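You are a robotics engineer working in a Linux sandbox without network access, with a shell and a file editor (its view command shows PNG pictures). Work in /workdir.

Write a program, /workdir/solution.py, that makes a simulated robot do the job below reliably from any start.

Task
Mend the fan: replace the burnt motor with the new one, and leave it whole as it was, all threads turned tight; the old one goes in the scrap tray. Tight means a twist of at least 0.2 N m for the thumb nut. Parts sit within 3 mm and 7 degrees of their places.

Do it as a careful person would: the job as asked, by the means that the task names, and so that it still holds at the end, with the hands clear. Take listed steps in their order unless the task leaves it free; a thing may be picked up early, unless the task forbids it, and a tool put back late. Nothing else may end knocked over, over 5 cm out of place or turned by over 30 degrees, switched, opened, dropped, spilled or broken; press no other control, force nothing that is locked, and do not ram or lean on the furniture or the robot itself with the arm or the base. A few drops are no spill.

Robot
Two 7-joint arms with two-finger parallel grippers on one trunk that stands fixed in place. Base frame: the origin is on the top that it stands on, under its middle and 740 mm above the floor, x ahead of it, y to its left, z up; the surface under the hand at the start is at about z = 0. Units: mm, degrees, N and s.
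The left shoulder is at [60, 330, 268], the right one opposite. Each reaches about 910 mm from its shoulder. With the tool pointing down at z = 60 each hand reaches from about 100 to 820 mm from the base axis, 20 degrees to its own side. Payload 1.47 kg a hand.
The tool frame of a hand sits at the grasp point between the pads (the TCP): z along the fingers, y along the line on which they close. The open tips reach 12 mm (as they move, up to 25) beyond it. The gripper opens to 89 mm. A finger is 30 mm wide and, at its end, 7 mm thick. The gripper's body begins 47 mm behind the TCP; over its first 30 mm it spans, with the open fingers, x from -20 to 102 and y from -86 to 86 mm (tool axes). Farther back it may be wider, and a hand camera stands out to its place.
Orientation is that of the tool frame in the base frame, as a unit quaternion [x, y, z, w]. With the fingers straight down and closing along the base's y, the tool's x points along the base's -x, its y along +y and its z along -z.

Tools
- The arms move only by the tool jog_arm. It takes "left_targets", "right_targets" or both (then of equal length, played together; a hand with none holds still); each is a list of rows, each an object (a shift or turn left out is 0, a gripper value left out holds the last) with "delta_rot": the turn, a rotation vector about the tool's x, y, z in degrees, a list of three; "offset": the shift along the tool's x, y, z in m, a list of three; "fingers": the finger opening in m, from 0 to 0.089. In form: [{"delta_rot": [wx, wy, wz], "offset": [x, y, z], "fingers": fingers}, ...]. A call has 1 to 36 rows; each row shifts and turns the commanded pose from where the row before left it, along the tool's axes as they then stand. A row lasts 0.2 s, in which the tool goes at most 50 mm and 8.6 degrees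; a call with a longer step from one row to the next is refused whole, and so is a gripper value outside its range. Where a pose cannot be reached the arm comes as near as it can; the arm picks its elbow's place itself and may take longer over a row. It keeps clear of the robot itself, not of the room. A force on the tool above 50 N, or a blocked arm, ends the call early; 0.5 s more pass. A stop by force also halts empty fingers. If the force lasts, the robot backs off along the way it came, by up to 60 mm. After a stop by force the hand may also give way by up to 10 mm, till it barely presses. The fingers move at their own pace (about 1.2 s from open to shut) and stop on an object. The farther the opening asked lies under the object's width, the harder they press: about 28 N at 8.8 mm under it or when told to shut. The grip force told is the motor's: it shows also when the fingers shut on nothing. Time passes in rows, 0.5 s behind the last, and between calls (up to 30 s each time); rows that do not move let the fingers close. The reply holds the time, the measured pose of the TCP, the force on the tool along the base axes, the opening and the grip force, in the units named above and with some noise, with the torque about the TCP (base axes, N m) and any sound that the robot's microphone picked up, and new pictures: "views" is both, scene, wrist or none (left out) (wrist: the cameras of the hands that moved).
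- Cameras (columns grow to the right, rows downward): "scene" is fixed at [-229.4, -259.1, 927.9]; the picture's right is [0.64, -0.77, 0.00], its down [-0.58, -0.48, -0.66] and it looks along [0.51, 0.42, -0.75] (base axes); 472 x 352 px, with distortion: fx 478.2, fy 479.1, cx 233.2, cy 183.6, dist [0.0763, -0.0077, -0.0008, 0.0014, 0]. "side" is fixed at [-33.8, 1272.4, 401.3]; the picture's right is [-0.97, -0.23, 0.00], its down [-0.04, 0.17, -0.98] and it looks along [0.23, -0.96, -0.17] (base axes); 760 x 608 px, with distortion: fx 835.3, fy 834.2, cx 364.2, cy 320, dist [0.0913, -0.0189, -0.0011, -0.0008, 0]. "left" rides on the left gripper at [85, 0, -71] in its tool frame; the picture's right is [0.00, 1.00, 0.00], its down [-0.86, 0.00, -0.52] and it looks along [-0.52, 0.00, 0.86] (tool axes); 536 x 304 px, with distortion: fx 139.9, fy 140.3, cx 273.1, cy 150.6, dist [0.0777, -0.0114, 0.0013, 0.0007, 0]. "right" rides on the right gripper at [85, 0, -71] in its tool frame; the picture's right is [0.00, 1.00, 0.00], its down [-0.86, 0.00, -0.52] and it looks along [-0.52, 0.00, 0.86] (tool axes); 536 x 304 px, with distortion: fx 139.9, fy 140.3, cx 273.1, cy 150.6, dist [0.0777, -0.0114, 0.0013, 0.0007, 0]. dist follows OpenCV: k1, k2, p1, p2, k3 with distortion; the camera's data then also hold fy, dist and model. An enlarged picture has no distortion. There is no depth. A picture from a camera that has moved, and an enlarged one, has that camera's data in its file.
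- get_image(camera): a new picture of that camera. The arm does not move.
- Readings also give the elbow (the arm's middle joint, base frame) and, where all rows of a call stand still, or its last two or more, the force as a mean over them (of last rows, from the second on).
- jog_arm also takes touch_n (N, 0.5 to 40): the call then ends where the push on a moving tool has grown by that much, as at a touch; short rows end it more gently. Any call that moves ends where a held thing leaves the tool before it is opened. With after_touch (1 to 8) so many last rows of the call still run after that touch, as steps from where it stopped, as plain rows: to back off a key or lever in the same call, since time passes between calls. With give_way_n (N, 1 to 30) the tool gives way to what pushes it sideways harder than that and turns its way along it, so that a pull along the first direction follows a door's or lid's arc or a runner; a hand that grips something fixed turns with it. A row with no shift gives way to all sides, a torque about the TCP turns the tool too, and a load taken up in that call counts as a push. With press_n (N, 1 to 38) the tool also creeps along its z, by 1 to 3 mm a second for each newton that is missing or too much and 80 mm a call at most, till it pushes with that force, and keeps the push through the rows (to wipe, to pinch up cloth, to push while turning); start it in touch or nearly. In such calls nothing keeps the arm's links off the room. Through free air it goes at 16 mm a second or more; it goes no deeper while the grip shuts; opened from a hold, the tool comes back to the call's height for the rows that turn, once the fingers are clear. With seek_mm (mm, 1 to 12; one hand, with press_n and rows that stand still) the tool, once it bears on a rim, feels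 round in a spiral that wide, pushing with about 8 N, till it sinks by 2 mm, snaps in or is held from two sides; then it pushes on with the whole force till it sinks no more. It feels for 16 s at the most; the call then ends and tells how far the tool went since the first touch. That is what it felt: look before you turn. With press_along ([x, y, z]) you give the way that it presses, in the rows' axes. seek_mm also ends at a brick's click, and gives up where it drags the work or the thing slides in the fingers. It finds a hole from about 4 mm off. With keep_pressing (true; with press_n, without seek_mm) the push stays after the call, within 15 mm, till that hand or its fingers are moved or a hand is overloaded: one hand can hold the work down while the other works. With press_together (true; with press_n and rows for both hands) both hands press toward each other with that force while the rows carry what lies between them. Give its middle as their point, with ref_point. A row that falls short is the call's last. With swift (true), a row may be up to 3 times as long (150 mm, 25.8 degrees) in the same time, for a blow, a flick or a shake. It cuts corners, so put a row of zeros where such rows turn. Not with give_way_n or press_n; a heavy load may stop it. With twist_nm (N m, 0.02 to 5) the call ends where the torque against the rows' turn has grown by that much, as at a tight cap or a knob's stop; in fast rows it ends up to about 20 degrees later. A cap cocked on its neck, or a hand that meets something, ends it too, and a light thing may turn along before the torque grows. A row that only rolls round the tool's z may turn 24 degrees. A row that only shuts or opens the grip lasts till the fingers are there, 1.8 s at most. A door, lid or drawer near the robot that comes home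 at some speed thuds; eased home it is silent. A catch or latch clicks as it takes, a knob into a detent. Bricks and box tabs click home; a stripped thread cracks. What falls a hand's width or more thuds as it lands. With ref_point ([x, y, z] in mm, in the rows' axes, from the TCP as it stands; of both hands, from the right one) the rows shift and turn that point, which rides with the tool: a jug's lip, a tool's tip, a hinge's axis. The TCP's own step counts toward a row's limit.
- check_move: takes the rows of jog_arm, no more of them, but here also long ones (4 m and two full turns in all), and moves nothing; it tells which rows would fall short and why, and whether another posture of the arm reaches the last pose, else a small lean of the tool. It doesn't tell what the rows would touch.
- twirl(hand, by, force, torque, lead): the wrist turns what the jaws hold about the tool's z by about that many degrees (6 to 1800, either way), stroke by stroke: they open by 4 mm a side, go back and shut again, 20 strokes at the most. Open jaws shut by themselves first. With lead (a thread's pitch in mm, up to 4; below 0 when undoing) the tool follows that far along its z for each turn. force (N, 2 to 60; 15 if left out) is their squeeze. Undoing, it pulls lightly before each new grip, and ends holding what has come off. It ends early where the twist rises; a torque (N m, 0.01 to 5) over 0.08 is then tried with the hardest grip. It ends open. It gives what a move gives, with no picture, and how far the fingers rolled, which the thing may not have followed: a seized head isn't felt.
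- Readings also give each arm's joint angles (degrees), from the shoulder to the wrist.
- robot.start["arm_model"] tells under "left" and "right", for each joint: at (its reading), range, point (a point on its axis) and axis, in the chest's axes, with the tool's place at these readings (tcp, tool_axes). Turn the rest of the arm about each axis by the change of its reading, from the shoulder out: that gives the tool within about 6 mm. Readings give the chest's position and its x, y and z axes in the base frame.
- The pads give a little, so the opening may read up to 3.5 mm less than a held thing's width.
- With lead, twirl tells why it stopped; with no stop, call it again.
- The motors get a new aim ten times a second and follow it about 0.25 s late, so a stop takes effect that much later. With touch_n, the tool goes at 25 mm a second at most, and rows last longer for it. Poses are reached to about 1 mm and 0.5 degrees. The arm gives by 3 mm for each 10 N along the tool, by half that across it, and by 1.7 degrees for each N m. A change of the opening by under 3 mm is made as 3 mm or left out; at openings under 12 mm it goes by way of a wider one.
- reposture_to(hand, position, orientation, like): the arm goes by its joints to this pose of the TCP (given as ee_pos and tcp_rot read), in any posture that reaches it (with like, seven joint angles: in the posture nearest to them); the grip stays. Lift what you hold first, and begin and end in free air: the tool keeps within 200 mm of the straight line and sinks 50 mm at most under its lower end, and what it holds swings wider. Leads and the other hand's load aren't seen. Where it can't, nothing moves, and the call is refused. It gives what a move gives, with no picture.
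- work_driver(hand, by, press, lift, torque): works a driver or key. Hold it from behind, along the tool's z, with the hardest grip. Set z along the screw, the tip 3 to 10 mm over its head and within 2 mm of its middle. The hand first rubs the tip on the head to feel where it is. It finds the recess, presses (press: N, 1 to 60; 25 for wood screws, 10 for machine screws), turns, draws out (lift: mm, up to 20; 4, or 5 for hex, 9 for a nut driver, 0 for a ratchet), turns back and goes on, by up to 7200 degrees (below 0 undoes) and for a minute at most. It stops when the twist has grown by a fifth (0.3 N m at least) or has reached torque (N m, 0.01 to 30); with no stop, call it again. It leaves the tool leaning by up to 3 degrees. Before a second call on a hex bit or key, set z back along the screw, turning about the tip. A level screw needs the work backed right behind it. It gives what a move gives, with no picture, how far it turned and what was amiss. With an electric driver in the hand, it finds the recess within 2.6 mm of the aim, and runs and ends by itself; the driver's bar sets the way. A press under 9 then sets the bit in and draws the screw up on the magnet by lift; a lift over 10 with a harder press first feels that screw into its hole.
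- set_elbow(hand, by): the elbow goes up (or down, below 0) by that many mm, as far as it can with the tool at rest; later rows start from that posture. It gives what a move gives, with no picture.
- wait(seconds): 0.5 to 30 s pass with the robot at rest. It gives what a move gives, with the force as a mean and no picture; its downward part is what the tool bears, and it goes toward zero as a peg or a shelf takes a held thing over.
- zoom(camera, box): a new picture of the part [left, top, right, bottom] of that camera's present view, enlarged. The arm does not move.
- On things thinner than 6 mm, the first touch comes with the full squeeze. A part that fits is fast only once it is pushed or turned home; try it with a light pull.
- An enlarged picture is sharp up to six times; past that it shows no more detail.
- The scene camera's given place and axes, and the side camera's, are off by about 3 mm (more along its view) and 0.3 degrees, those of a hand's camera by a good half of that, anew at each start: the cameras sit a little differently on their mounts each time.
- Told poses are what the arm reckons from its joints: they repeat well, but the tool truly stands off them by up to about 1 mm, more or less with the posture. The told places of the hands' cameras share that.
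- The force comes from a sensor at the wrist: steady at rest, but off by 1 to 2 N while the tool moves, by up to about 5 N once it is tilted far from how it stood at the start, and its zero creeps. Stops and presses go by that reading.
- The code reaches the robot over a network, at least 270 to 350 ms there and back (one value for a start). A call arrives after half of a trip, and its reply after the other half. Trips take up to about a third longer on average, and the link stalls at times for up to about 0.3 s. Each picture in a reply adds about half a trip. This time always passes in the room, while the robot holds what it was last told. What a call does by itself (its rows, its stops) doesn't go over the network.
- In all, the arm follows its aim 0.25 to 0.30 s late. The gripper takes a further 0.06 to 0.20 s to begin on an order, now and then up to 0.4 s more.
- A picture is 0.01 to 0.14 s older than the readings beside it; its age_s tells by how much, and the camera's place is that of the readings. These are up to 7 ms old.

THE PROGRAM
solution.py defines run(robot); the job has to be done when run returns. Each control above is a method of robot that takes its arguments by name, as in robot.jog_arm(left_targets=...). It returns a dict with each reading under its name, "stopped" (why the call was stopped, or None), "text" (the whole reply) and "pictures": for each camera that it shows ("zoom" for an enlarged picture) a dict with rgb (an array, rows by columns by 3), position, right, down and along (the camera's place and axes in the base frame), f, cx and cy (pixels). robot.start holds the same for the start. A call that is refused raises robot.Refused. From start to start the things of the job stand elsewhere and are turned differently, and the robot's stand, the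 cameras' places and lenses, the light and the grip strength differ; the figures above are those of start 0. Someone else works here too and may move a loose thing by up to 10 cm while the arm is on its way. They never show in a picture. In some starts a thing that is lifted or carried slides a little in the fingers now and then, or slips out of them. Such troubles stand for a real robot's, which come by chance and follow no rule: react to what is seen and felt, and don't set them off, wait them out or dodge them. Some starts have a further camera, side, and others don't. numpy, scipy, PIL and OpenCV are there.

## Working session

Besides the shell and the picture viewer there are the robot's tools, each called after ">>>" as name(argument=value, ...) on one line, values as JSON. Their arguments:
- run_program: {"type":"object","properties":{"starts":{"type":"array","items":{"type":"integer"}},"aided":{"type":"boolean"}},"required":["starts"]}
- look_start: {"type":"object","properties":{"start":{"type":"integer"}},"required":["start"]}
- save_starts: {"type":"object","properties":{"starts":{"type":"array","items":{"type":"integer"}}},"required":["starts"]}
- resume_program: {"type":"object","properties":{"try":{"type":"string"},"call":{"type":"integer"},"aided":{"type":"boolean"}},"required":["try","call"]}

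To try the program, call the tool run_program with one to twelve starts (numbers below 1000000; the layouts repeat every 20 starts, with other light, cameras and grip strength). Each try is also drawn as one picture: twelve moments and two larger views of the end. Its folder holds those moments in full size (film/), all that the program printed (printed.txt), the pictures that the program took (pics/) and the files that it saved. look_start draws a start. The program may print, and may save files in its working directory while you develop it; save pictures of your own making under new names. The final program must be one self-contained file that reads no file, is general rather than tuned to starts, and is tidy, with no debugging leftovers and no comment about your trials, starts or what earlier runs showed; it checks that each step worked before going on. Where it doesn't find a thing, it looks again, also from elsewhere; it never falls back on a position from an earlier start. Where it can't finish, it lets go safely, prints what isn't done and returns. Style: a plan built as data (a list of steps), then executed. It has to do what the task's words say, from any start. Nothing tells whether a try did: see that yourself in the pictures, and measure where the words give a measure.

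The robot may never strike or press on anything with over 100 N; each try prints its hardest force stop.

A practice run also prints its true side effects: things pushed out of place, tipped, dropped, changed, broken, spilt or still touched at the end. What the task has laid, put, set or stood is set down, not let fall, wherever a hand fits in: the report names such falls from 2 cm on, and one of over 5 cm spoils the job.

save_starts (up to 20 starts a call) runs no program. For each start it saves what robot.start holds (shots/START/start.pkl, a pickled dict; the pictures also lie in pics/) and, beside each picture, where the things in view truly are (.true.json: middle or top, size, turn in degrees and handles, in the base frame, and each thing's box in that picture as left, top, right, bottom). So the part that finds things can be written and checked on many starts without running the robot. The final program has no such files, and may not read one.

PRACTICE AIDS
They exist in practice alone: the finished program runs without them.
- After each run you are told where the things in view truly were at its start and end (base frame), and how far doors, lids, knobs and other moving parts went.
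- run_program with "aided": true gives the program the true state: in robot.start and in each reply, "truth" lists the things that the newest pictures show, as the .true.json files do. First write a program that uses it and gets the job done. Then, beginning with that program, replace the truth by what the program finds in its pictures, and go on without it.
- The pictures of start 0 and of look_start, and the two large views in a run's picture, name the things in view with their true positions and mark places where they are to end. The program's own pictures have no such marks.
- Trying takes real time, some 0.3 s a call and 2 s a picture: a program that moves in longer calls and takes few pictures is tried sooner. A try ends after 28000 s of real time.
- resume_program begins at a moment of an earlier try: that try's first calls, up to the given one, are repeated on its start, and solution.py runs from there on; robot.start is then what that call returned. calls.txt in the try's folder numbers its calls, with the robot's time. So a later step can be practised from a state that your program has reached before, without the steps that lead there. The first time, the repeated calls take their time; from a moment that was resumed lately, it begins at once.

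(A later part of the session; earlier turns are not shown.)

View /workdir/pics/scenes0.png

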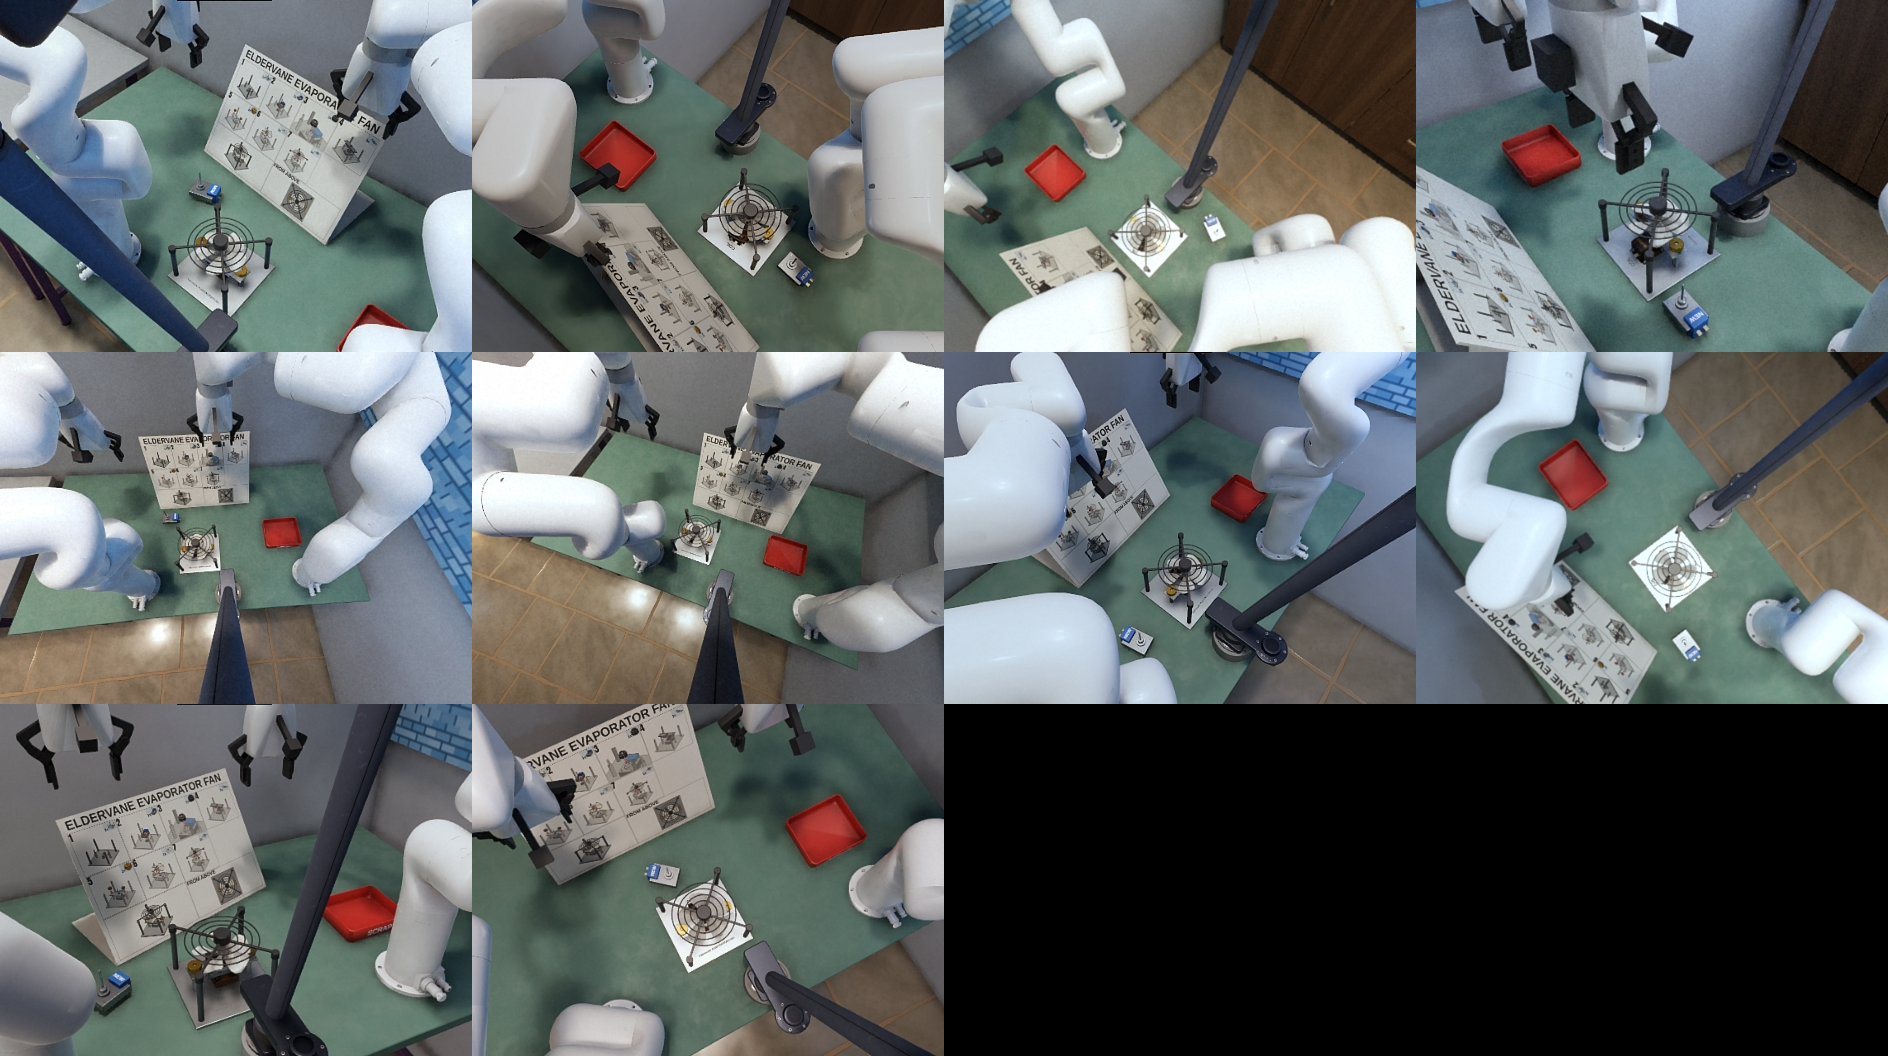

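View /workdir/pics/scenes1.png

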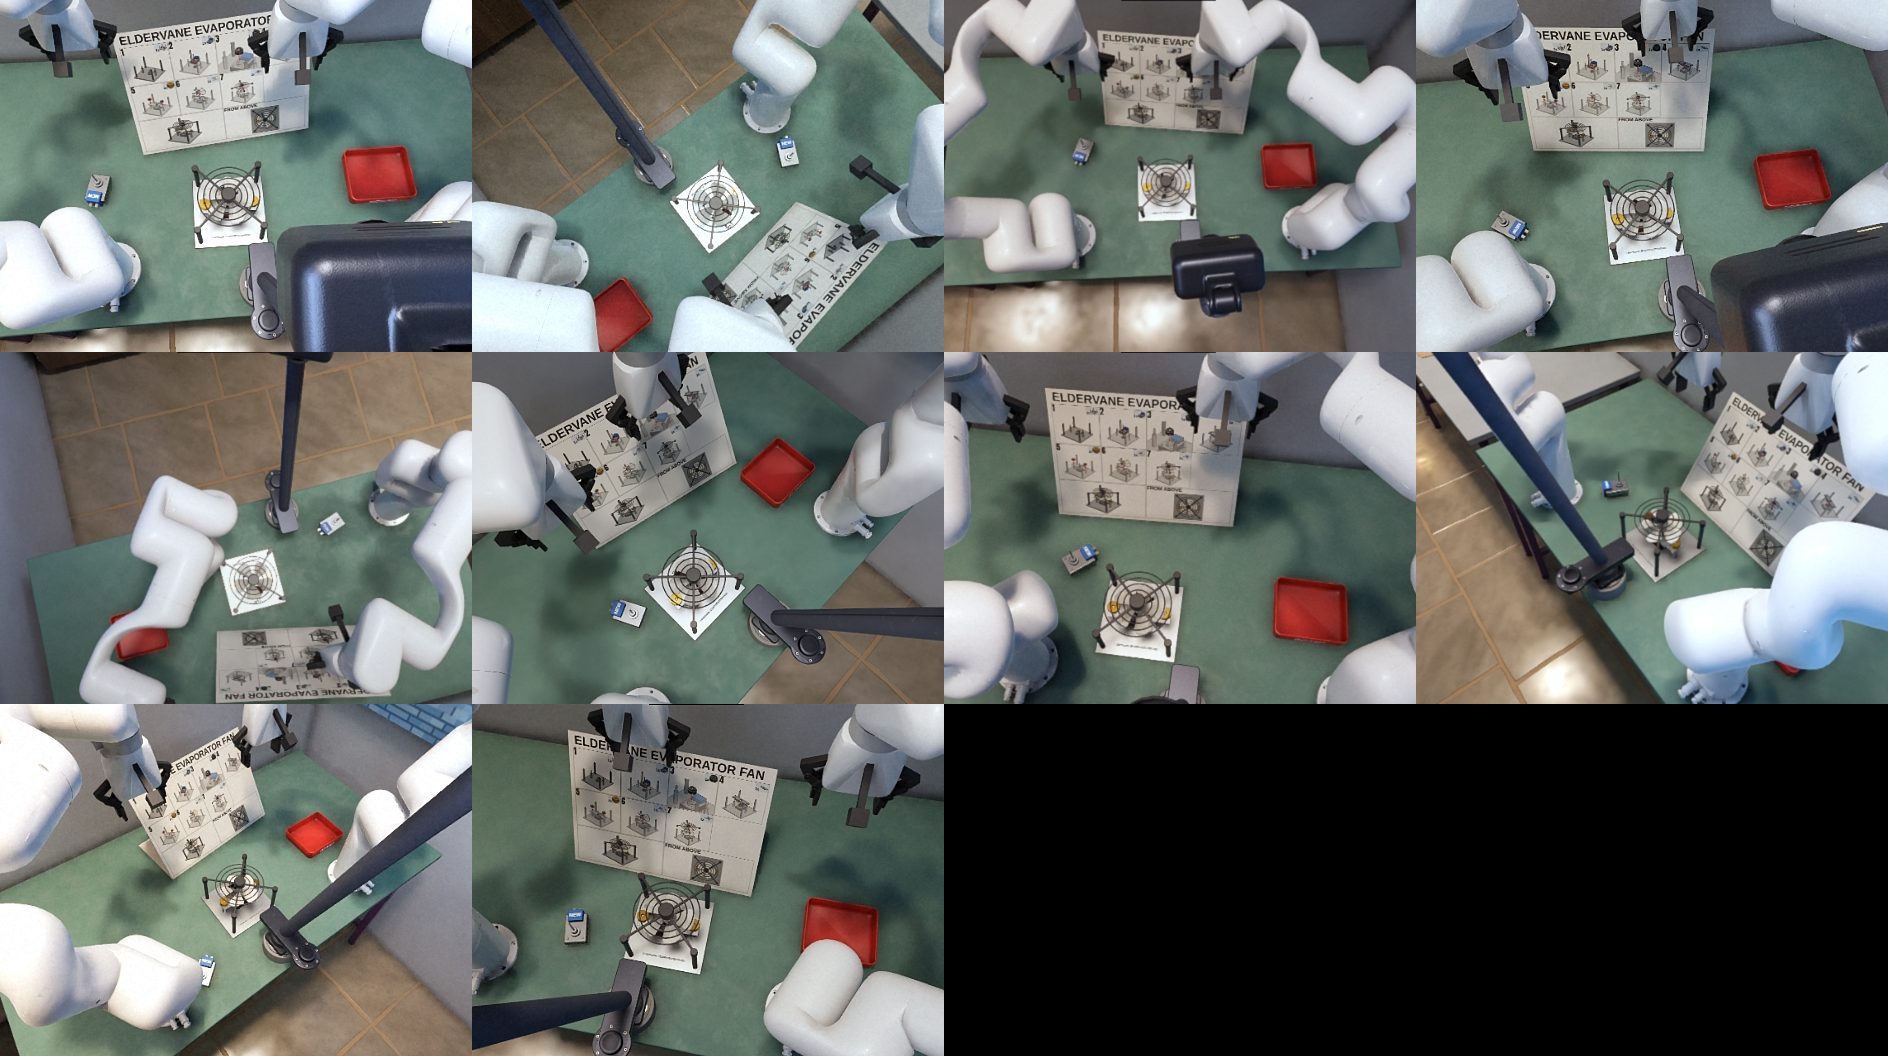

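```bash
cd /workdir; python3 -c "
import json,glob,pickle
for s in range(20):
    T={}
    for f in sorted(glob.glob(f'shots/{s}/pics/*.true.json')):
        for t in json.load(open(f))['things']:
            T[(t['name'],tuple(t.get('centre',t.get('top',[]))))]=t
    d=pickle.load(open(f'shots/{s}/start.pkl','rb'))
    print('START',s,len(d['pictures']),d['left_ee_pos'],d['right_ee_pos'],d['chest position'], d['pictures']['left']['f'], d['pictures']['left']['rgb'].shape)
    for k,t in sorted(T.items()):
        if s>2 and t['name'] in ('fan guard','motor bridge','thumb nut'): continue
        print('   ',t['name'],*[v for k,v in t.items() if k not in ('name','box','tilt','foot_top_z')] if s!=1 else [t])
"
```

```text
START 0 4 [424.7, 437.7, 294.4] [462.8, -12.2, 319.5] [-0.2, 0.0, 267.9] 139.9 (304, 536, 3)
    burnt motor [194.0, 110.0, 47.0] [46.0, 71.0, 82.0] -90.0
    fan frame [180.0, 110.0, 53.0] [170.0, 170.0, 106.0] -90.0
    fan guard [180.0, 110.0, 112.0] [155.0, 155.0, 27.0] -90.0
    fan wheel [181.0, 109.0, 86.0] [108.0, 108.0, 31.0] -90.0
    leaflet [503.0, 170.0, 133.0] [420.0, 193.0, 265.0] -97.0
    motor bridge [180.0, 110.0, 46.0] [132.0, 34.0, 12.0] -90.0
    new motor [321.0, 282.0, 41.0] [46.0, 71.0, 82.0] -164.0
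    thumb nut [180.0, 56.0, 60.0] [25.0, 24.0, 17.0] -90.0
    thumb nut [180.0, 164.0, 60.0] [25.0, 24.0, 17.0] -90.0
START 1 4 [400.6, 500.0, 275.9] [462.7, 7.1, 343.4] [0.1, -0.2, 268.1] 139.9 (304, 536, 3)
    burnt motor {'name': 'burnt motor', 'centre': [194.0, 160.0, 47.0], 'size': [46.0, 71.0, 82.0], 'yaw': -90.0, 'tilt': 0, 'foot_top_z': [6.0, 88.0], 'box': [316, 413, 353, 429]}
    fan guard {'name': 'fan guard', 'centre': [180.0, 160.0, 112.0], 'size': [155.0, 155.0, 27.0], 'yaw': -90.0, 'tilt': 0, 'foot_top_z': [98.0, 125.0], 'box': [273, 311, 418, 438]}
    fan wheel {'name': 'fan wheel', 'centre': [181.0, 159.0, 86.0], 'size': [108.0, 108.0, 31.0], 'yaw': -90.0, 'tilt': 0, 'foot_top_z': [70.0, 101.0], 'box': [295, 354, 377, 417]}
    leaflet {'name': 'leaflet', 'centre': [427.0, 118.0, 133.0], 'size': [420.0, 193.0, 265.0], 'yaw': -102.0, 'tilt': 0, 'foot_top_z': [0.0, 265.0], 'box': [330, 114, 647, 455]}
    motor bridge {'name': 'motor bridge', 'centre': [180.0, 160.0, 46.0], 'size': [132.0, 34.0, 12.0], 'yaw': -90.0, 'tilt': 0, 'foot_top_z': [40.0, 52.0], 'box': [292, 372, 384, 430]}
    new motor {'name': 'new motor', 'centre': [194.0, 308.0, 41.0], 'size': [46.0, 71.0, 82.0], 'yaw': -5.0, 'tilt': 0, 'foot_top_z': [0.0, 82.0], 'box': [256, 330, 295, 377]}
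    scrap {'name': 'scrap', 'top': [240.0, -200.0, 4.0], 'size': [144.0, 124.0], 'yaw': -90.0}
    thumb nut {'name': 'thumb nut', 'centre': [180.0, 106.0, 60.0], 'size': [25.0, 24.0, 17.0], 'yaw': -90.0, 'tilt': 0, 'foot_top_z': [52.0, 69.0], 'box': [359, 401, 379, 421]}
    thumb nut {'name': 'thumb nut', 'centre': [180.0, 214.0, 60.0], 'size': [25.0, 24.0, 17.0], 'yaw': -90.0, 'tilt': 0, 'foot_top_z': [52.0, 69.0], 'box': [298, 362, 316, 379]}
START 2 4 [381.0, 90.8, 353.8] [387.5, -252.3, 325.6] [0.1, -0.0, 268.0] 139.9 (304, 536, 3)
    burnt motor [194.0, 10.0, 47.0] [46.0, 71.0, 82.0] -90.0
    fan frame [180.0, 10.0, 53.0] [170.0, 170.0, 106.0] -90.0
    fan guard [180.0, 10.0, 112.0] [155.0, 155.0, 27.0] -90.0
    fan wheel [181.0, 9.0, 86.0] [108.0, 108.0, 31.0] -90.0
    leaflet [394.0, 52.0, 133.0] [420.0, 193.0, 265.0] -92.0
    motor bridge [180.0, 10.0, 46.0] [132.0, 34.0, 12.0] -90.0
    new motor [26.0, 137.0, 41.0] [46.0, 71.0, 82.0] 157.0
    scrap [240.0, -350.0, 4.0] [144.0, 124.0] -90.0
    scrap tray [240.0, -350.0, 18.0] [150.0, 130.0, 35.0] -90.0
    thumb nut [180.0, 64.0, 60.0] [25.0, 24.0, 17.0] -90.0
START 3 4 [317.6, 42.2, 381.4] [315.9, -232.3, 371.2] [0.1, 0.1, 268.0] 139.9 (304, 536, 3)
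    burnt motor [193.0, -40.0, 47.0] [46.0, 71.0, 82.0] -90.0
    fan frame [180.0, -40.0, 53.0] [170.0, 170.0, 106.0] -90.0
    fan wheel [181.0, -41.0, 86.0] [108.0, 108.0, 31.0] -90.0
    leaflet [481.0, -110.0, 133.0] [420.0, 193.0, 265.0] -89.0
    new motor [230.0, 105.0, 41.0] [46.0, 71.0, 82.0] -1.0
    scrap [240.0, -400.0, 4.0] [144.0, 124.0] -90.0
    scrap tray [240.0, -400.0, 18.0] [150.0, 130.0, 35.0] -90.0
START 4 4 [447.7, 380.2, 285.9] [462.6, 0.7, 320.3] [0.2, 0.0, 268.1] 139.9 (304, 536, 3)
    burnt motor [194.0, 110.0, 47.0] [46.0, 71.0, 82.0] -90.0
    fan frame [180.0, 110.0, 53.0] [170.0, 170.0, 106.0] -90.0
    fan wheel [181.0, 109.0, 86.0] [108.0, 108.0, 31.0] -90.0
    grommet [180.0, 110.0, 45.0] [25.0, 24.0, 15.0] -90.0
    leaflet [511.0, 83.0, 133.0] [420.0, 193.0, 265.0] -89.0
    new motor [351.0, 236.0, 41.0] [46.0, 71.0, 82.0] 178.0
    scrap [240.0, -250.0, 4.0] [144.0, 124.0] -90.0
START 5 4 [362.6, 419.6, 325.0] [387.8, 54.9, 315.2] [-0.1, -0.1, 267.9] 139.9 (304, 536, 3)
    burnt motor [194.0, 160.0, 47.0] [46.0, 71.0, 82.0] -90.0
    fan frame [180.0, 160.0, 53.0] [170.0, 170.0, 106.0] -90.0
    fan wheel [181.0, 159.0, 86.0] [108.0, 108.0, 31.0] -90.0
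    grommet [180.0, 160.0, 45.0] [25.0, 24.0, 15.0] -90.0
    leaflet [436.0, 35.0, 133.0] [420.0, 193.0, 265.0] -91.0
    new motor [189.0, 411.0, 41.0] [46.0, 71.0, 82.0] -147.0
    scrap [240.0, -200.0, 4.0] [144.0, 124.0] -90.0
    scrap tray [240.0, -200.0, 18.0] [150.0, 130.0, 35.0] -90.0
START 6 4 [387.1, 58.0, 299.0] [451.5, -368.0, 309.2] [-0.1, 0.1, 268.0] 139.9 (304, 536, 3)
    burnt motor [194.0, -40.0, 47.0] [46.0, 71.0, 82.0] -90.0
    fan frame [180.0, -40.0, 53.0] [170.0, 170.0, 106.0] -90.0
    fan wheel [181.0, -41.0, 86.0] [108.0, 108.0, 31.0] -90.0
    grommet [180.0, -40.0, 45.0] [25.0, 24.0, 15.0] -90.0
    leaflet [510.0, -62.0, 133.0] [420.0, 193.0, 265.0] -86.0
    new motor [176.0, 150.0, 41.0] [46.0, 71.0, 82.0] -78.0
    scrap [240.0, -400.0, 4.0] [144.0, 124.0] -90.0
    scrap tray [240.0, -400.0, 18.0] [150.0, 130.0, 35.0] -90.0
START 7 4 [371.5, 276.5, 349.4] [382.8, -83.6, 305.1] [0.2, -0.1, 268.0] 139.9 (304, 536, 3)
    burnt motor [194.0, 60.0, 47.0] [46.0, 71.0, 82.0] -90.0
    fan frame [180.0, 60.0, 53.0] [170.0, 170.0, 106.0] -90.0
    fan wheel [181.0, 59.0, 86.0] [108.0, 108.0, 31.0] -90.0
    leaflet [474.0, 20.0, 133.0] [420.0, 193.0, 265.0] -80.0
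    new motor [270.0, 242.0, 41.0] [46.0, 71.0, 82.0] 0.0
    scrap [240.0, -300.0, 4.0] [144.0, 124.0] -90.0
    scrap tray [240.0, -300.0, 18.0] [150.0, 130.0, 35.0] -90.0
START 8 4 [351.1, 173.2, 376.8] [419.1, -195.8, 298.2] [-0.1, -0.2, 268.0] 139.9 (304, 536, 3)
    burnt motor [194.0, 10.0, 47.0] [46.0, 71.0, 82.0] -90.0
    fan frame [180.0, 10.0, 53.0] [170.0, 170.0, 106.0] -90.0
    fan wheel [181.0, 9.0, 86.0] [108.0, 108.0, 31.0] -90.0
    grommet [180.0, 10.0, 45.0] [25.0, 24.0, 15.0] -90.0
    leaflet [462.0, 13.0, 133.0] [420.0, 193.0, 265.0] -72.0
    new motor [228.0, 210.0, 41.0] [46.0, 71.0, 82.0] -152.0
    scrap [240.0, -350.0, 4.0] [144.0, 124.0] -90.0
    scrap tray [240.0, -350.0, 18.0] [150.0, 130.0, 35.0] -90.0
START 9 4 [387.3, 253.3, 351.4] [362.5, -149.0, 369.1] [-0.0, 0.0, 268.0] 139.9 (304, 536, 3)
    burnt motor [194.0, 60.0, 47.0] [46.0, 71.0, 82.0] -90.0
    fan frame [180.0, 60.0, 53.0] [170.0, 170.0, 106.0] -90.0
    fan wheel [181.0, 59.0, 86.0] [108.0, 108.0, 31.0] -90.0
    grommet [180.0, 60.0, 45.0] [25.0, 24.0, 15.0] -90.0
    leaflet [518.0, 110.0, 133.0] [420.0, 193.0, 265.0] -89.0
    new motor [323.0, 91.0, 41.0] [46.0, 71.0, 82.0] -40.0
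    scrap [240.0, -300.0, 4.0] [144.0, 124.0] -90.0
    scrap tray [240.0, -300.0, 18.0] [150.0, 130.0, 35.0] -90.0
START 10 4 [428.8, 330.6, 282.4] [383.7, -77.9, 283.8] [-0.0, -0.1, 268.0] 139.9 (304, 536, 3)
    burnt motor [194.0, 60.0, 47.0] [46.0, 71.0, 82.0] -90.0
    fan frame [180.0, 60.0, 53.0] [170.0, 170.0, 106.0] -90.0
    fan wheel [181.0, 59.0, 86.0] [108.0, 108.0, 31.0] -90.0
    grommet [180.0, 60.0, 45.0] [25.0, 24.0, 15.0] -90.0
    leaflet [459.0, 63.0, 133.0] [420.0, 193.0, 265.0] -84.0
    new motor [251.0, 367.0, 41.0] [46.0, 71.0, 82.0] 78.0
    scrap [240.0, -300.0, 4.0] [144.0, 124.0] -90.0
    scrap tray [240.0, -300.0, 18.0] [150.0, 130.0, 35.0] -90.0
START 11 4 [386.5, 254.1, 327.5] [388.1, -45.9, 310.1] [0.1, -0.1, 267.8] 139.9 (304, 536, 3)
    burnt motor [194.0, 60.0, 47.0] [46.0, 71.0, 82.0] -90.0
    fan frame [180.0, 60.0, 53.0] [170.0, 170.0, 106.0] -90.0
    fan wheel [181.0, 59.0, 86.0] [108.0, 108.0, 31.0] -90.0
    leaflet [425.0, 45.0, 133.0] [420.0, 193.0, 265.0] -81.0
    new motor [184.0, 297.0, 41.0] [46.0, 71.0, 82.0] 63.0
    scrap [240.0, -300.0, 4.0] [144.0, 124.0] -90.0
    scrap tray [240.0, -300.0, 18.0] [150.0, 130.0, 35.0] -90.0
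START 12 4 [390.9, 248.5, 332.2] [386.9, -59.1, 317.9] [0.1, 0.1, 268.1] 139.9 (304, 536, 3)
    burnt motor [194.0, 60.0, 47.0] [46.0, 71.0, 82.0] -90.0
    fan frame [180.0, 60.0, 53.0] [170.0, 170.0, 106.0] -90.0
    fan wheel [181.0, 59.0, 86.0] [108.0, 108.0, 31.0] -90.0
    grommet [180.0, 60.0, 45.0] [25.0, 24.0, 15.0] -90.0
    leaflet [472.0, 20.0, 133.0] [420.0, 193.0, 265.0] -97.0
    new motor [311.0, 303.0, 41.0] [46.0, 71.0, 82.0] 70.0
    scrap [240.0, -300.0, 4.0] [144.0, 124.0] -90.0
    scrap tray [240.0, -300.0, 18.0] [150.0, 130.0, 35.0] -90.0
START 13 4 [313.8, 234.5, 380.6] [462.3, -27.6, 274.9] [-0.0, 0.1, 268.1] 139.9 (304, 536, 3)
    burnt motor [194.0, 60.0, 47.0] [46.0, 71.0, 82.0] -90.0
    fan frame [180.0, 60.0, 53.0] [170.0, 170.0, 106.0] -90.0
    fan wheel [181.0, 59.0, 86.0] [108.0, 108.0, 31.0] -90.0
    grommet [180.0, 60.0, 45.0] [25.0, 24.0, 15.0] -90.0
    leaflet [471.0, 82.0, 133.0] [420.0, 193.0, 265.0] -98.0
    new motor [212.0, 359.0, 41.0] [46.0, 71.0, 82.0] 145.0
    scrap [240.0, -300.0, 4.0] [144.0, 124.0] -90.0
    scrap tray [240.0, -300.0, 18.0] [150.0, 130.0, 35.0] -90.0
START 14 4 [391.4, -11.0, 380.2] [392.1, -464.5, 372.7] [0.2, -0.0, 268.1] 139.9 (304, 536, 3)
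    burnt motor [194.0, -140.0, 47.0] [46.0, 71.0, 82.0] -90.0
    fan frame [180.0, -140.0, 53.0] [170.0, 170.0, 106.0] -90.0
    fan wheel [181.0, -141.0, 86.0] [108.0, 108.0, 31.0] -90.0
    grommet [180.0, -140.0, 45.0] [25.0, 24.0, 15.0] -90.0
    leaflet [435.0, -94.0, 133.0] [420.0, 193.0, 265.0] -102.0
    new motor [72.0, 138.0, 41.0] [46.0, 71.0, 82.0] -161.0
    scrap [240.0, -500.0, 4.0] [144.0, 124.0] -90.0
    scrap tray [240.0, -500.0, 18.0] [150.0, 130.0, 35.0] -90.0
START 15 4 [346.5, 182.1, 335.8] [387.2, -56.6, 345.7] [-0.0, -0.0, 268.1] 139.9 (304, 536, 3)
    burnt motor [194.0, 60.0, 47.0] [46.0, 71.0, 82.0] -90.0
    fan frame [180.0, 60.0, 53.0] [170.0, 170.0, 106.0] -90.0
    fan wheel [181.0, 59.0, 86.0] [108.0, 108.0, 31.0] -90.0
    grommet [180.0, 60.0, 45.0] [25.0, 24.0, 15.0] -90.0
    leaflet [473.0, -67.0, 133.0] [420.0, 193.0, 265.0] -101.0
    new motor [245.0, 206.0, 41.0] [46.0, 71.0, 82.0] -64.0
    scrap [240.0, -300.0, 4.0] [144.0, 124.0] -90.0
    scrap tray [240.0, -300.0, 18.0] [150.0, 130.0, 35.0] -90.0
START 16 4 [395.8, 391.4, 334.7] [462.1, -16.2, 327.7] [-0.1, 0.0, 267.9] 139.9 (304, 536, 3)
    burnt motor [194.0, 110.0, 47.0] [46.0, 71.0, 82.0] -90.0
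    fan frame [180.0, 110.0, 53.0] [170.0, 170.0, 106.0] -90.0
    fan wheel [181.0, 109.0, 86.0] [108.0, 108.0, 31.0] -90.0
    grommet [180.0, 110.0, 45.0] [25.0, 24.0, 15.0] -90.0
    leaflet [518.0, 142.0, 133.0] [420.0, 193.0, 265.0] -87.0
    new motor [295.0, 269.0, 41.0] [46.0, 71.0, 82.0] -140.0
    scrap [240.0, -250.0, 4.0] [144.0, 124.0] -90.0
START 17 4 [368.6, 133.0, 304.4] [360.8, -152.9, 363.1] [0.0, -0.0, 268.2] 139.9 (304, 536, 3)
    burnt motor [194.0, 10.0, 47.0] [46.0, 71.0, 82.0] -90.0
    fan frame [180.0, 10.0, 53.0] [170.0, 170.0, 106.0] -90.0
    fan wheel [181.0, 9.0, 86.0] [108.0, 108.0, 31.0] -90.0
    grommet [180.0, 10.0, 45.0] [25.0, 24.0, 15.0] -90.0
    leaflet [437.0, -81.0, 133.0] [420.0, 193.0, 265.0] -92.0
    new motor [193.0, 243.0, 41.0] [46.0, 71.0, 82.0] 66.0
    scrap [240.0, -350.0, 4.0] [144.0, 124.0] -90.0
    scrap tray [240.0, -350.0, 18.0] [150.0, 130.0, 35.0] -90.0
START 18 4 [359.3, 155.8, 342.4] [349.3, -176.7, 338.7] [-0.1, 0.1, 267.9] 139.9 (304, 536, 3)
    burnt motor [194.0, 10.0, 47.0] [46.0, 71.0, 82.0] -90.0
    fan frame [180.0, 10.0, 53.0] [170.0, 170.0, 106.0] -90.0
    fan wheel [181.0, 9.0, 86.0] [108.0, 108.0, 31.0] -90.0
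    grommet [180.0, 10.0, 45.0] [25.0, 24.0, 15.0] -90.0
    leaflet [493.0, -66.0, 133.0] [420.0, 193.0, 265.0] -83.0
    new motor [59.0, 213.0, 41.0] [46.0, 71.0, 82.0] -141.0
    scrap [240.0, -350.0, 4.0] [144.0, 124.0] -90.0
    scrap tray [240.0, -350.0, 18.0] [150.0, 130.0, 35.0] -90.0
START 19 4 [390.1, 32.8, 321.8] [332.9, -322.4, 353.3] [-0.1, 0.0, 268.0] 139.9 (304, 536, 3)
    burnt motor [193.0, -40.0, 47.0] [46.0, 71.0, 82.0] -90.0
    fan frame [180.0, -40.0, 53.0] [170.0, 170.0, 106.0] -90.0
    fan wheel [181.0, -41.0, 86.0] [108.0, 108.0, 31.0] -90.0
    grommet [180.0, -40.0, 45.0] [25.0, 24.0, 15.0] -90.0
    leaflet [398.0, 3.0, 133.0] [420.0, 193.0, 265.0] -92.0
    new motor [144.0, 159.0, 41.0] [46.0, 71.0, 82.0] -75.0
    scrap [240.0, -400.0, 4.0] [144.0, 124.0] -90.0
    scrap tray [240.0, -400.0, 18.0] [150.0, 130.0, 35.0] -90.0
```

```bash
cd /workdir; cat > solution.py <<'EOF'
import numpy as np
from PIL import Image
def run(robot):
    print(robot.start.keys())
    print(robot.start.get('truth'))
    def z(cam, box, name):
        r = robot.zoom(camera=cam, box=box)
        p = r['pictures']['zoom']
        print(name, {k:(v if k!='rgb' else v.shape) for k,v in p.items()})
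        Image.fromarray(p['rgb']).save(name+'.png')
    z('scene',[90,40,320,200],'leaf_all')
    z('scene',[100,50,200,130],'leaf_a')
    z('scene',[190,55,300,135],'leaf_b')
    z('scene',[100,95,200,175],'leaf_c')
    z('scene',[180,105,290,195],'leaf_d')
    z('scene',[140,165,260,275],'fan')
    z('scene',[80,195,130,245],'motor')
EOF
```

```text
(no output)
```

>>> run_program(starts=[19], aided=true)

```text
start 19: the program ran to its end; ended at 4 s after 7 calls; force stops 0; side effects: none; picture: runs/002_start19/film.png
truly, at the start (base frame, mm): new motor middle [144.0, 159.0, 41.0], turned -75.0 degrees; grommet middle [180.0, -40.0, 45.0], turned -90.0 degrees; motor bridge middle [180.0, -40.0, 46.0], turned -90.0 degrees; fan wheel middle [181.0, -41.0, 86.0], turned -90.0 degrees; thumb nut middle [180.0, 14.0, 60.0], turned -90.0 degrees; thumb nut middle [180.0, -94.0, 60.0], turned -90.0 degrees; fan guard middle [180.0, -40.0, 112.0], turned -90.0 degrees; burnt motor middle [193.0, -40.0, 47.0], turned -90.0 degrees; scrap top [240.0, -400.0, 4.0], turned -90.0 degrees; leaflet middle [398.0, 3.0, 133.0], turned -92.0 degrees; scrap tray middle [240.0, -400.0, 18.0], turned -90.0 degrees; fan frame middle [180.0, -40.0, 53.0], turned -90.0 degrees
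truly, at the end (base frame, mm): new motor middle [144.0, 159.0, 41.0], turned -75.0 degrees; grommet middle [180.0, -40.0, 45.0], turned -90.0 degrees; motor bridge middle [180.0, -40.0, 46.0], turned -90.0 degrees; fan wheel middle [181.0, -41.0, 86.0], turned -90.0 degrees; thumb nut middle [180.0, 14.0, 60.0], turned -90.0 degrees; thumb nut middle [180.0, -94.0, 60.0], turned -90.0 degrees; fan guard middle [180.0, -40.0, 112.0], turned -90.0 degrees; burnt motor middle [193.0, -40.0, 47.0], turned -90.0 degrees; scrap top [240.0, -400.0, 4.0], turned -90.0 degrees; leaflet middle [398.0, 3.0, 133.0], turned -92.0 degrees; scrap tray middle [240.0, -400.0, 18.0], turned -90.0 degrees; fan frame middle [180.0, -40.0, 53.0], turned -90.0 degrees
: [98.0, 125.0]}, {'name': 'burnt motor', 'centre': [193.0, -40.0, 47.0], 'size': [46.0, 71.0, 82.0], 'yaw': -90.0, 'tilt': 0, 'foot_top_z': [6.0, 88.0]}, {'name': 'scrap', 'top': [240.0, -400.0, 4.0], 'size': [144.0, 124.0], 'yaw': -90.0}, {'name': 'leaflet', 'centre': [398.0, 3.0, 133.0], 'size': [420.0, 193.0, 265.0], 'yaw': -92.0, 'tilt': 0, 'foot_top_z': [0.0, 265.0]}, {'name': 'scrap tray', 'centre': [240.0, -400.0, 18.0], 'size': [150.0, 130.0, 35.0], 'yaw': -90.0, 'tilt': 0, 'foot_top_z': [0.0, 35.0]}, {'name': 'fan frame', 'centre': [180.0, -40.0, 53.0], 'size': [170.0, 170.0, 106.0], 'yaw': -90.0, 'tilt': 0, 'foot_top_z': [0.0, 106.0]}]
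leaf_all {'position': array([-157.7, -191.9,  990.5]), 'right': array([ 0.1913, -0.9815,  0.    ]), 'down': array([-0.8884, -0.1732, -0.4252]), 'along': array([ 0.4174,  0.0814, -0.9051]), 'f': 986.1, 'cx': 293.6, 'cy': 305.1, 'age_s': 0.078, 'rgb': (351, 472, 3)}
leaf_a {'position': array([-157.7, -191.9,  990.5]), 'right': array([ 0.1913, -0.9815,  0.    ]), 'down': array([-0.8884, -0.1732, -0.4252]), 'along': array([ 0.4174,  0.0814, -0.9051]), 'f': 2115.1, 'cx': 602.0, 'cy': 585.8, 'age_s': 0.062, 'rgb': (351, 472, 3)}
leaf_b {'position': array([-157.7, -191.9,  990.5]), 'right': array([ 0.1913, -0.9815,  0.    ]), 'down': array([-0.8884, -0.1732, -0.4252]), 'along': array([ 0.4174,  0.0814, -0.9051]), 'f': 2056.4, 'cx': 185.7, 'cy': 553.7, 'age_s': 0.107, 'rgb': (351, 472, 3)}
leaf_c {'position': array([-157.7, -191.9,  990.5]), 'right': array([ 0.1913, -0.9815,  0.    ]), 'down': array([-0.8884, -0.1732, -0.4252]), 'along': array([ 0.4174,  0.0814, -0.9051]), 'f': 2106.3, 'cx': 600.8, 'cy': 388.0, 'age_s': 0.081, 'rgb': (351, 472, 3)}
leaf_d {'position': array([-157.7, -191.9,  990.5]), 'right': array([ 0.1913, -0.9815,  0.    ]), 'down': array([-0.8884, -0.1732, -0.4252]), 'along': array([ 0.4174,  0.0814, -0.9051]), 'f': 1872.3, 'cx': 229.0, 'cy': 306.2, 'age_s': 0.065, 'rgb': (351, 472, 3)}
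fan {'position': array([-157.7, -191.9,  990.5]), 'right': array([ 0.1913, -0.9815,  0.    ]), 'down': array([-0.8884, -0.1732, -0.4252]), 'along': array([ 0.4174,  0.0814, -0.9051]), 'f': 1530.7, 'cx': 341.8, 'cy': 59.5, 'age_s': 0.096, 'rgb': (351, 472, 3)}
motor {'position': array([-157.7, -191.9,  990.5]), 'right': array([ 0.1913, -0.9815,  0.    ]), 'down': array([-0.8884, -0.1732, -0.4252]), 'along': array([ 0.4174,  0.0814, -0.9051]), 'f': 3375.7, 'cx': 1136.1, 'cy': -80.2, 'age_s': 0.127, 'rgb': (351, 472, 3)}
```

```bash
cd /workdir; ls -R runs/002_start19 | head -60; cat runs/002_start19/calls.txt; cat > mont.py <<'EOF'
import sys
from PIL import Image, ImageDraw
def mont(files, out, cols=3, scale=1.0, label=True):
    ims=[Image.open(f).convert('RGB') for f in files]
    if scale!=1: ims=[i.resize((int(i.width*scale),int(i.height*scale)),Image.LANCZOS) for i in ims]
    W=max(i.width for i in ims);H=max(i.height for i in ims)
    rows=(len(ims)+cols-1)//cols
    M=Image.new('RGB',(W*min(cols,len(ims)),H*rows))
    d=ImageDraw.Draw(M)
    for k,i in enumerate(ims):
        M.paste(i,((k%cols)*W,(k//cols)*H))
        if label: d.text(((k%cols)*W+3,(k//cols)*H+3),'/'.join(files[k].split('/')[-3:]),fill=(255,255,0))
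    M.save(out)
if __name__=='__main__':
    mont(sys.argv[3:],'/workdir/pics/m.png',int(sys.argv[1]),float(sys.argv[2]))
EOF
python3 mont.py 3 1.3 runs/002_start19/leaf_[abcd].png runs/002_start19/fan.png runs/002_start19/motor.png
```

```text
runs/002_start19:
calls.txt
fan.png
film
film.png
leaf_a.png
leaf_all.png
leaf_b.png
leaf_c.png
leaf_d.png
motor.png
pics
printed.txt
solution.py

runs/002_start19/film:
00_0s.png
01_0s.png
02_0s.png
03_0s.png
04_0s.png
05_0s.png
06_4s.png
07_4s.png
08_4s.png
09_4s.png
10_4s.png
11_4s.png

runs/002_start19/pics:
000_left.json
000_left.png
000_right.json
000_right.png
000_scene.json
000_scene.png
000_side.json
000_side.png
001_zoom.json
001_zoom.png
002_zoom.json
002_zoom.png
003_zoom.json
003_zoom.png
004_zoom.json
004_zoom.png
005_zoom.json
005_zoom.png
006_zoom.json
006_zoom.png
007_zoom.json
007_zoom.png
1 0.2 s zoom
2 0.9 s zoom
3 1.6 s zoom
4 2.2 s zoom
5 2.9 s zoom
6 3.5 s zoom
7 4.1 s zoom
```

View /workdir/pics/m.png

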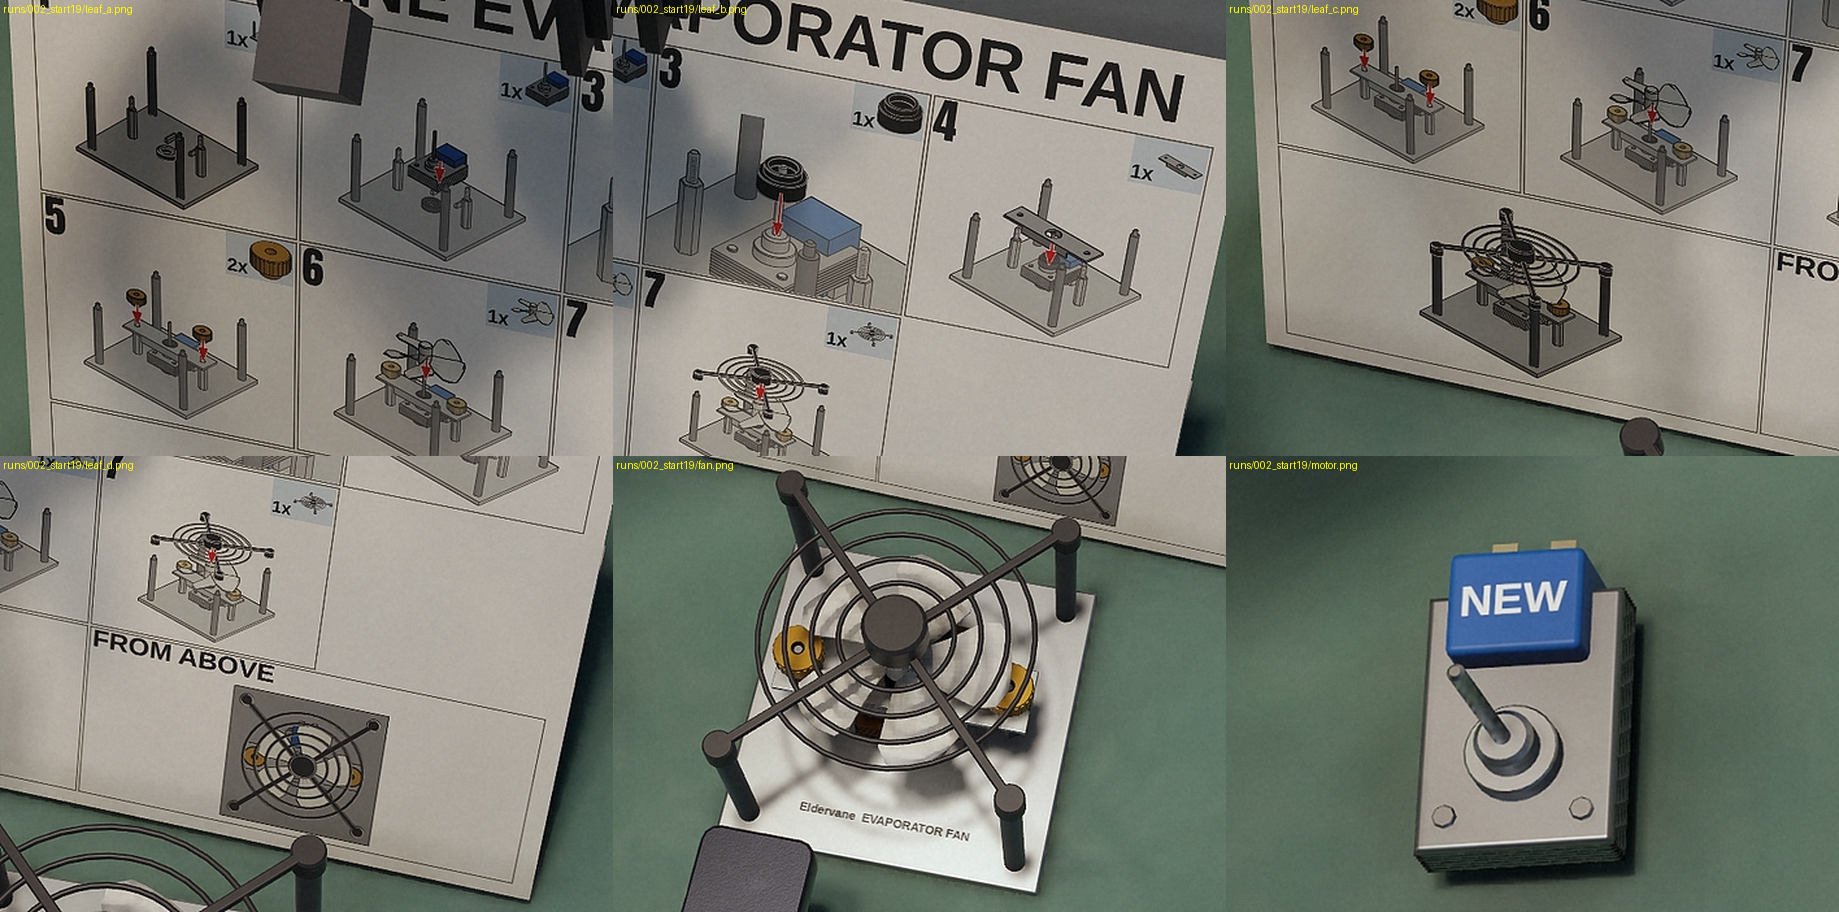

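```bash
cd /workdir; mkdir -p dev; cat > dev/lib0.py <<'EOF'
import numpy as np, cv2, pickle, time
from scipy.spatial.transform import Rotation as Rot
np.set_printoptions(precision=2, suppress=True, linewidth=200)

def rz(a):
    return Rot.from_euler('z', a, degrees=True).as_matrix()
def down(yaw, tilt=0.0):
    return rz(yaw) @ np.diag([-1.0, 1, -1]) @ Rot.from_euler('y', tilt, degrees=True).as_matrix()
def wrap(a, p=360.0):
    return (a + p / 2) % p - p / 2

class Arm:
    def __init__(s, bot, side):
        s.bot, s.side, s.robot = bot, side, bot.robot
        s.sign = 1 if side == 'left' else -1
        s.sh = np.array([60, 330 * s.sign])
    def get(s, k): return np.array(s.bot.last[s.side + '_' + k], float)
    @property
    def pos(s): return s.get('ee_pos')
    @property
    def R(s): return Rot.from_quat(s.get('tcp_rot')).as_matrix()
    @property
    def yaw(s):
        R = s.R
        return np.degrees(np.arctan2(-R[0, 1], R[1, 1]))
    @property
    def tilt(s):
        M = down(s.yaw).T @ s.R
        return np.degrees(np.arctan2(M[0, 2], M[2, 2]))
    @property
    def width(s): return float(s.get('grip_width'))
    @property
    def force(s): return s.get('contact_force')
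    def plane(s, p):
        return np.degrees(np.arctan2(p[1] - s.sh[1], p[0] - s.sh[0]))
    def report(s, tag=''):
        r = s.bot.last
        print(f"[{s.bot.n}] {tag} t={r['time_s']} {s.side} pos={s.pos} yaw={s.yaw:.1f} tilt={s.tilt:.1f} F={s.force} T={s.get('ft_torque')} w={s.width} gf={s.get('gripper_force')} j={s.get('joint angles')} stop={r['stopped']}")
        extra = [l for l in r['text'].split('\n') if not l.startswith(('left_', 'right_', 'chest', 'time_s'))]
        if extra: print('     ', ' | '.join(extra))
    def jog(s, rows, **kw):
        r = s.bot.call('jog_arm', **{s.side + '_targets': rows}, **kw)
        return r
    def go(s, pos=None, yaw=None, tilt=None, fingers=None, step=40.0, turn=8.0, quiet=False, hold=0, **kw):
        p0, y0, t0, R0 = s.pos, s.yaw, s.tilt, s.R
        p1 = p0 if pos is None else np.array(pos, float)
        t1 = t0 if tilt is None else tilt
        dy = 0.0
        if yaw is not None:
            j7 = s.get('joint angles')[6]
            dpl = wrap(s.plane(p1) - s.plane(p0))
            dy = wrap(yaw - y0)
            dy = min((dy - 360, dy, dy + 360), key=lambda d: abs(j7 + s.sign * (d - dpl)))
        n = int(max(1, np.ceil(np.linalg.norm(p1 - p0) / step), np.ceil(np.hypot(dy, t1 - t0) / turn)))
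        rows, P, R = [], p0, R0
        for k in range(1, n + 1):
            u = k / n
            Pn, Rn = p0 + u * (p1 - p0), down(y0 + u * dy, t0 + u * (t1 - t0))
            row = dict(offset=(R.T @ (Pn - P) / 1000).tolist(), delta_rot=Rot.from_matrix(R.T @ Rn).as_rotvec(degrees=True).tolist())
            if fingers is not None: row['fingers'] = fingers / 1000
            rows.append(row); P, R = Pn, Rn
        rows += [{}] * hold
        for i in range(0, len(rows), 36):
            r = s.jog(rows[i:i + 36], **kw)
            if r['stopped']: break
        if not quiet: s.report(f'go {p1} {yaw} {tilt} {kw}')
        return r
    def dz(s, d, **kw): return s.go(s.pos + [0, 0, d], **kw)
    def grip(s, w):
        s.jog([dict(fingers=w / 1000), {}, {}]); s.report(f'grip {w}')
    def cam(s):
        R = s.R
        c = s.bot.mount[s.side]
        return dict(c, position=s.pos + R @ c['position'], right=R @ c['right'], down=R @ c['down'], along=R @ c['along'])
    def snap(s, name=None):
        r = s.bot.call('get_image', camera=s.side)
        return s.bot.keep(r['pictures'][s.side], name, s)
    def zoom(s, P, k=4, name=None):
        u, v = project(s.cam(), np.array([P], float))[0]
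        w, h = 536 / k, 304 / k
        l, t = np.clip(u - w / 2, 0, 536 - w), np.clip(v - h / 2, 0, 304 - h)
        r = s.bot.call('zoom', camera=s.side, box=[int(round(x)) for x in (l, t, l + w, t + h)])
        return s.bot.keep(r['pictures']['zoom'], name, s)

def project(c, P):
    d = np.asarray(P, float) - c['position']
    z = d @ c['along']
    x, y = d @ c['right'] / z, d @ c['down'] / z
    if c.get('dist') is not None:
        k1, k2, p1, p2, k3 = c['dist']
        r2 = x * x + y * y
        g = 1 + k1 * r2 + k2 * r2 ** 2 + k3 * r2 ** 3
        x, y = x * g + 2 * p1 * x * y + p2 * (r2 + 2 * x * x), y * g + p1 * (r2 + 2 * y * y) + 2 * p2 * x * y
    return np.stack([c['f'] * x + c['cx'], c.get('fy', c['f']) * y + c['cy']], -1)

class Bot:
    def __init__(s, robot):
        s.robot, s.last, s.n = robot, dict(robot.start), 0
        s.L, s.Rt = Arm(s, 'left'), Arm(s, 'right')
        s.mount = {}
        for a in (s.L, s.Rt):
            s.mount[a.side] = dict(position=np.array([85., 0, -71]), right=np.array([0, 1., 0]), down=np.array([-.8557, 0, -.5175]), along=np.array([-.5175, 0, .8557]), f=139.9, fy=140.3, cx=273.1, cy=150.6, dist=[0.0777, -0.0114, 0.0013, 0.0007, 0])
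        s.pics = []
    def call(s, f, **kw):
        r = getattr(s.robot, f)(**kw)
        s.n += 1
        s.last = {**s.last, **r}
        return r
    def keep(s, p, name, arm=None):
        p = dict(p, name=name, truth=s.last.get('truth'), n=s.n)
        if arm: p.update(tcp=arm.pos, R=arm.R, width=arm.width, side=arm.side)
        pickle.dump(p, open(f'p{s.n:03d}_{name}.pkl', 'wb'))
        cv2.imwrite(f'p{s.n:03d}_{name}.png', p['rgb'][:, :, ::-1])
        return p
    def zoomfix(s, cam, P, k, name):
        c = s.robot.start['pictures'].get(cam) or s.call('get_image', camera=cam)['pictures'][cam]
        H, W = c['rgb'].shape[:2]
        u, v = project(c, np.array([P], float))[0]
        w, h = W / k, H / k
        l, t = np.clip(u - w / 2, 0, W - w), np.clip(v - h / 2, 0, H - h)
        r = s.call('zoom', camera=cam, box=[int(round(x)) for x in (l, t, l + w, t + h)])
        return s.keep(r['pictures']['zoom'], name)
    def truth(s, *names):
        for t in s.last.get('truth') or []:
            if not names or t['name'] in names: print('   truth', t['name'], t.get('centre'), t.get('yaw'), t.get('tilt'), t.get('foot_top_z'))
EOF
cat > dev/e1.py <<'EOF'
def run(robot):
    b = Bot(robot); L, R = b.L, b.Rt
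    F = np.array([180, -40, 0.])
    L.go([330, 330, 320], 0)
    # finger tip reach against the table
    R.go([220, -225, 300], 0, 0)
    R.go([220, -225, 45], 0, 0)
    for w in (89, 70, 50, 35, 24, 12, 0):
        R.grip(w)
        R.go([220, -225, 0], 0, 0, step=2, touch_n=3)
        R.go([220, -225, 45], 0, 0, quiet=True)
    R.snap('shut')
    R.zoom(R.pos + [0, 0, -15], 4, 'shut')
    R.grip(89)
    R.go([220, -225, 200], 0, 0)
    for yaw in (0, -45, -90, -135, -180):
        R.go(F + [0, 0, 175], yaw, 0)
        R.snap(f'fan{yaw}')
        R.zoom(F + [0, 0, 80], 2.5, f'fanz{yaw}')
    R.go([220, -225, 200], -90, 0)
    R.go([180, -200, 130], 90-15, 30)
    R.snap('side')
EOF
cat dev/lib0.py dev/e1.py > solution.py
```

```text
(no output)
```

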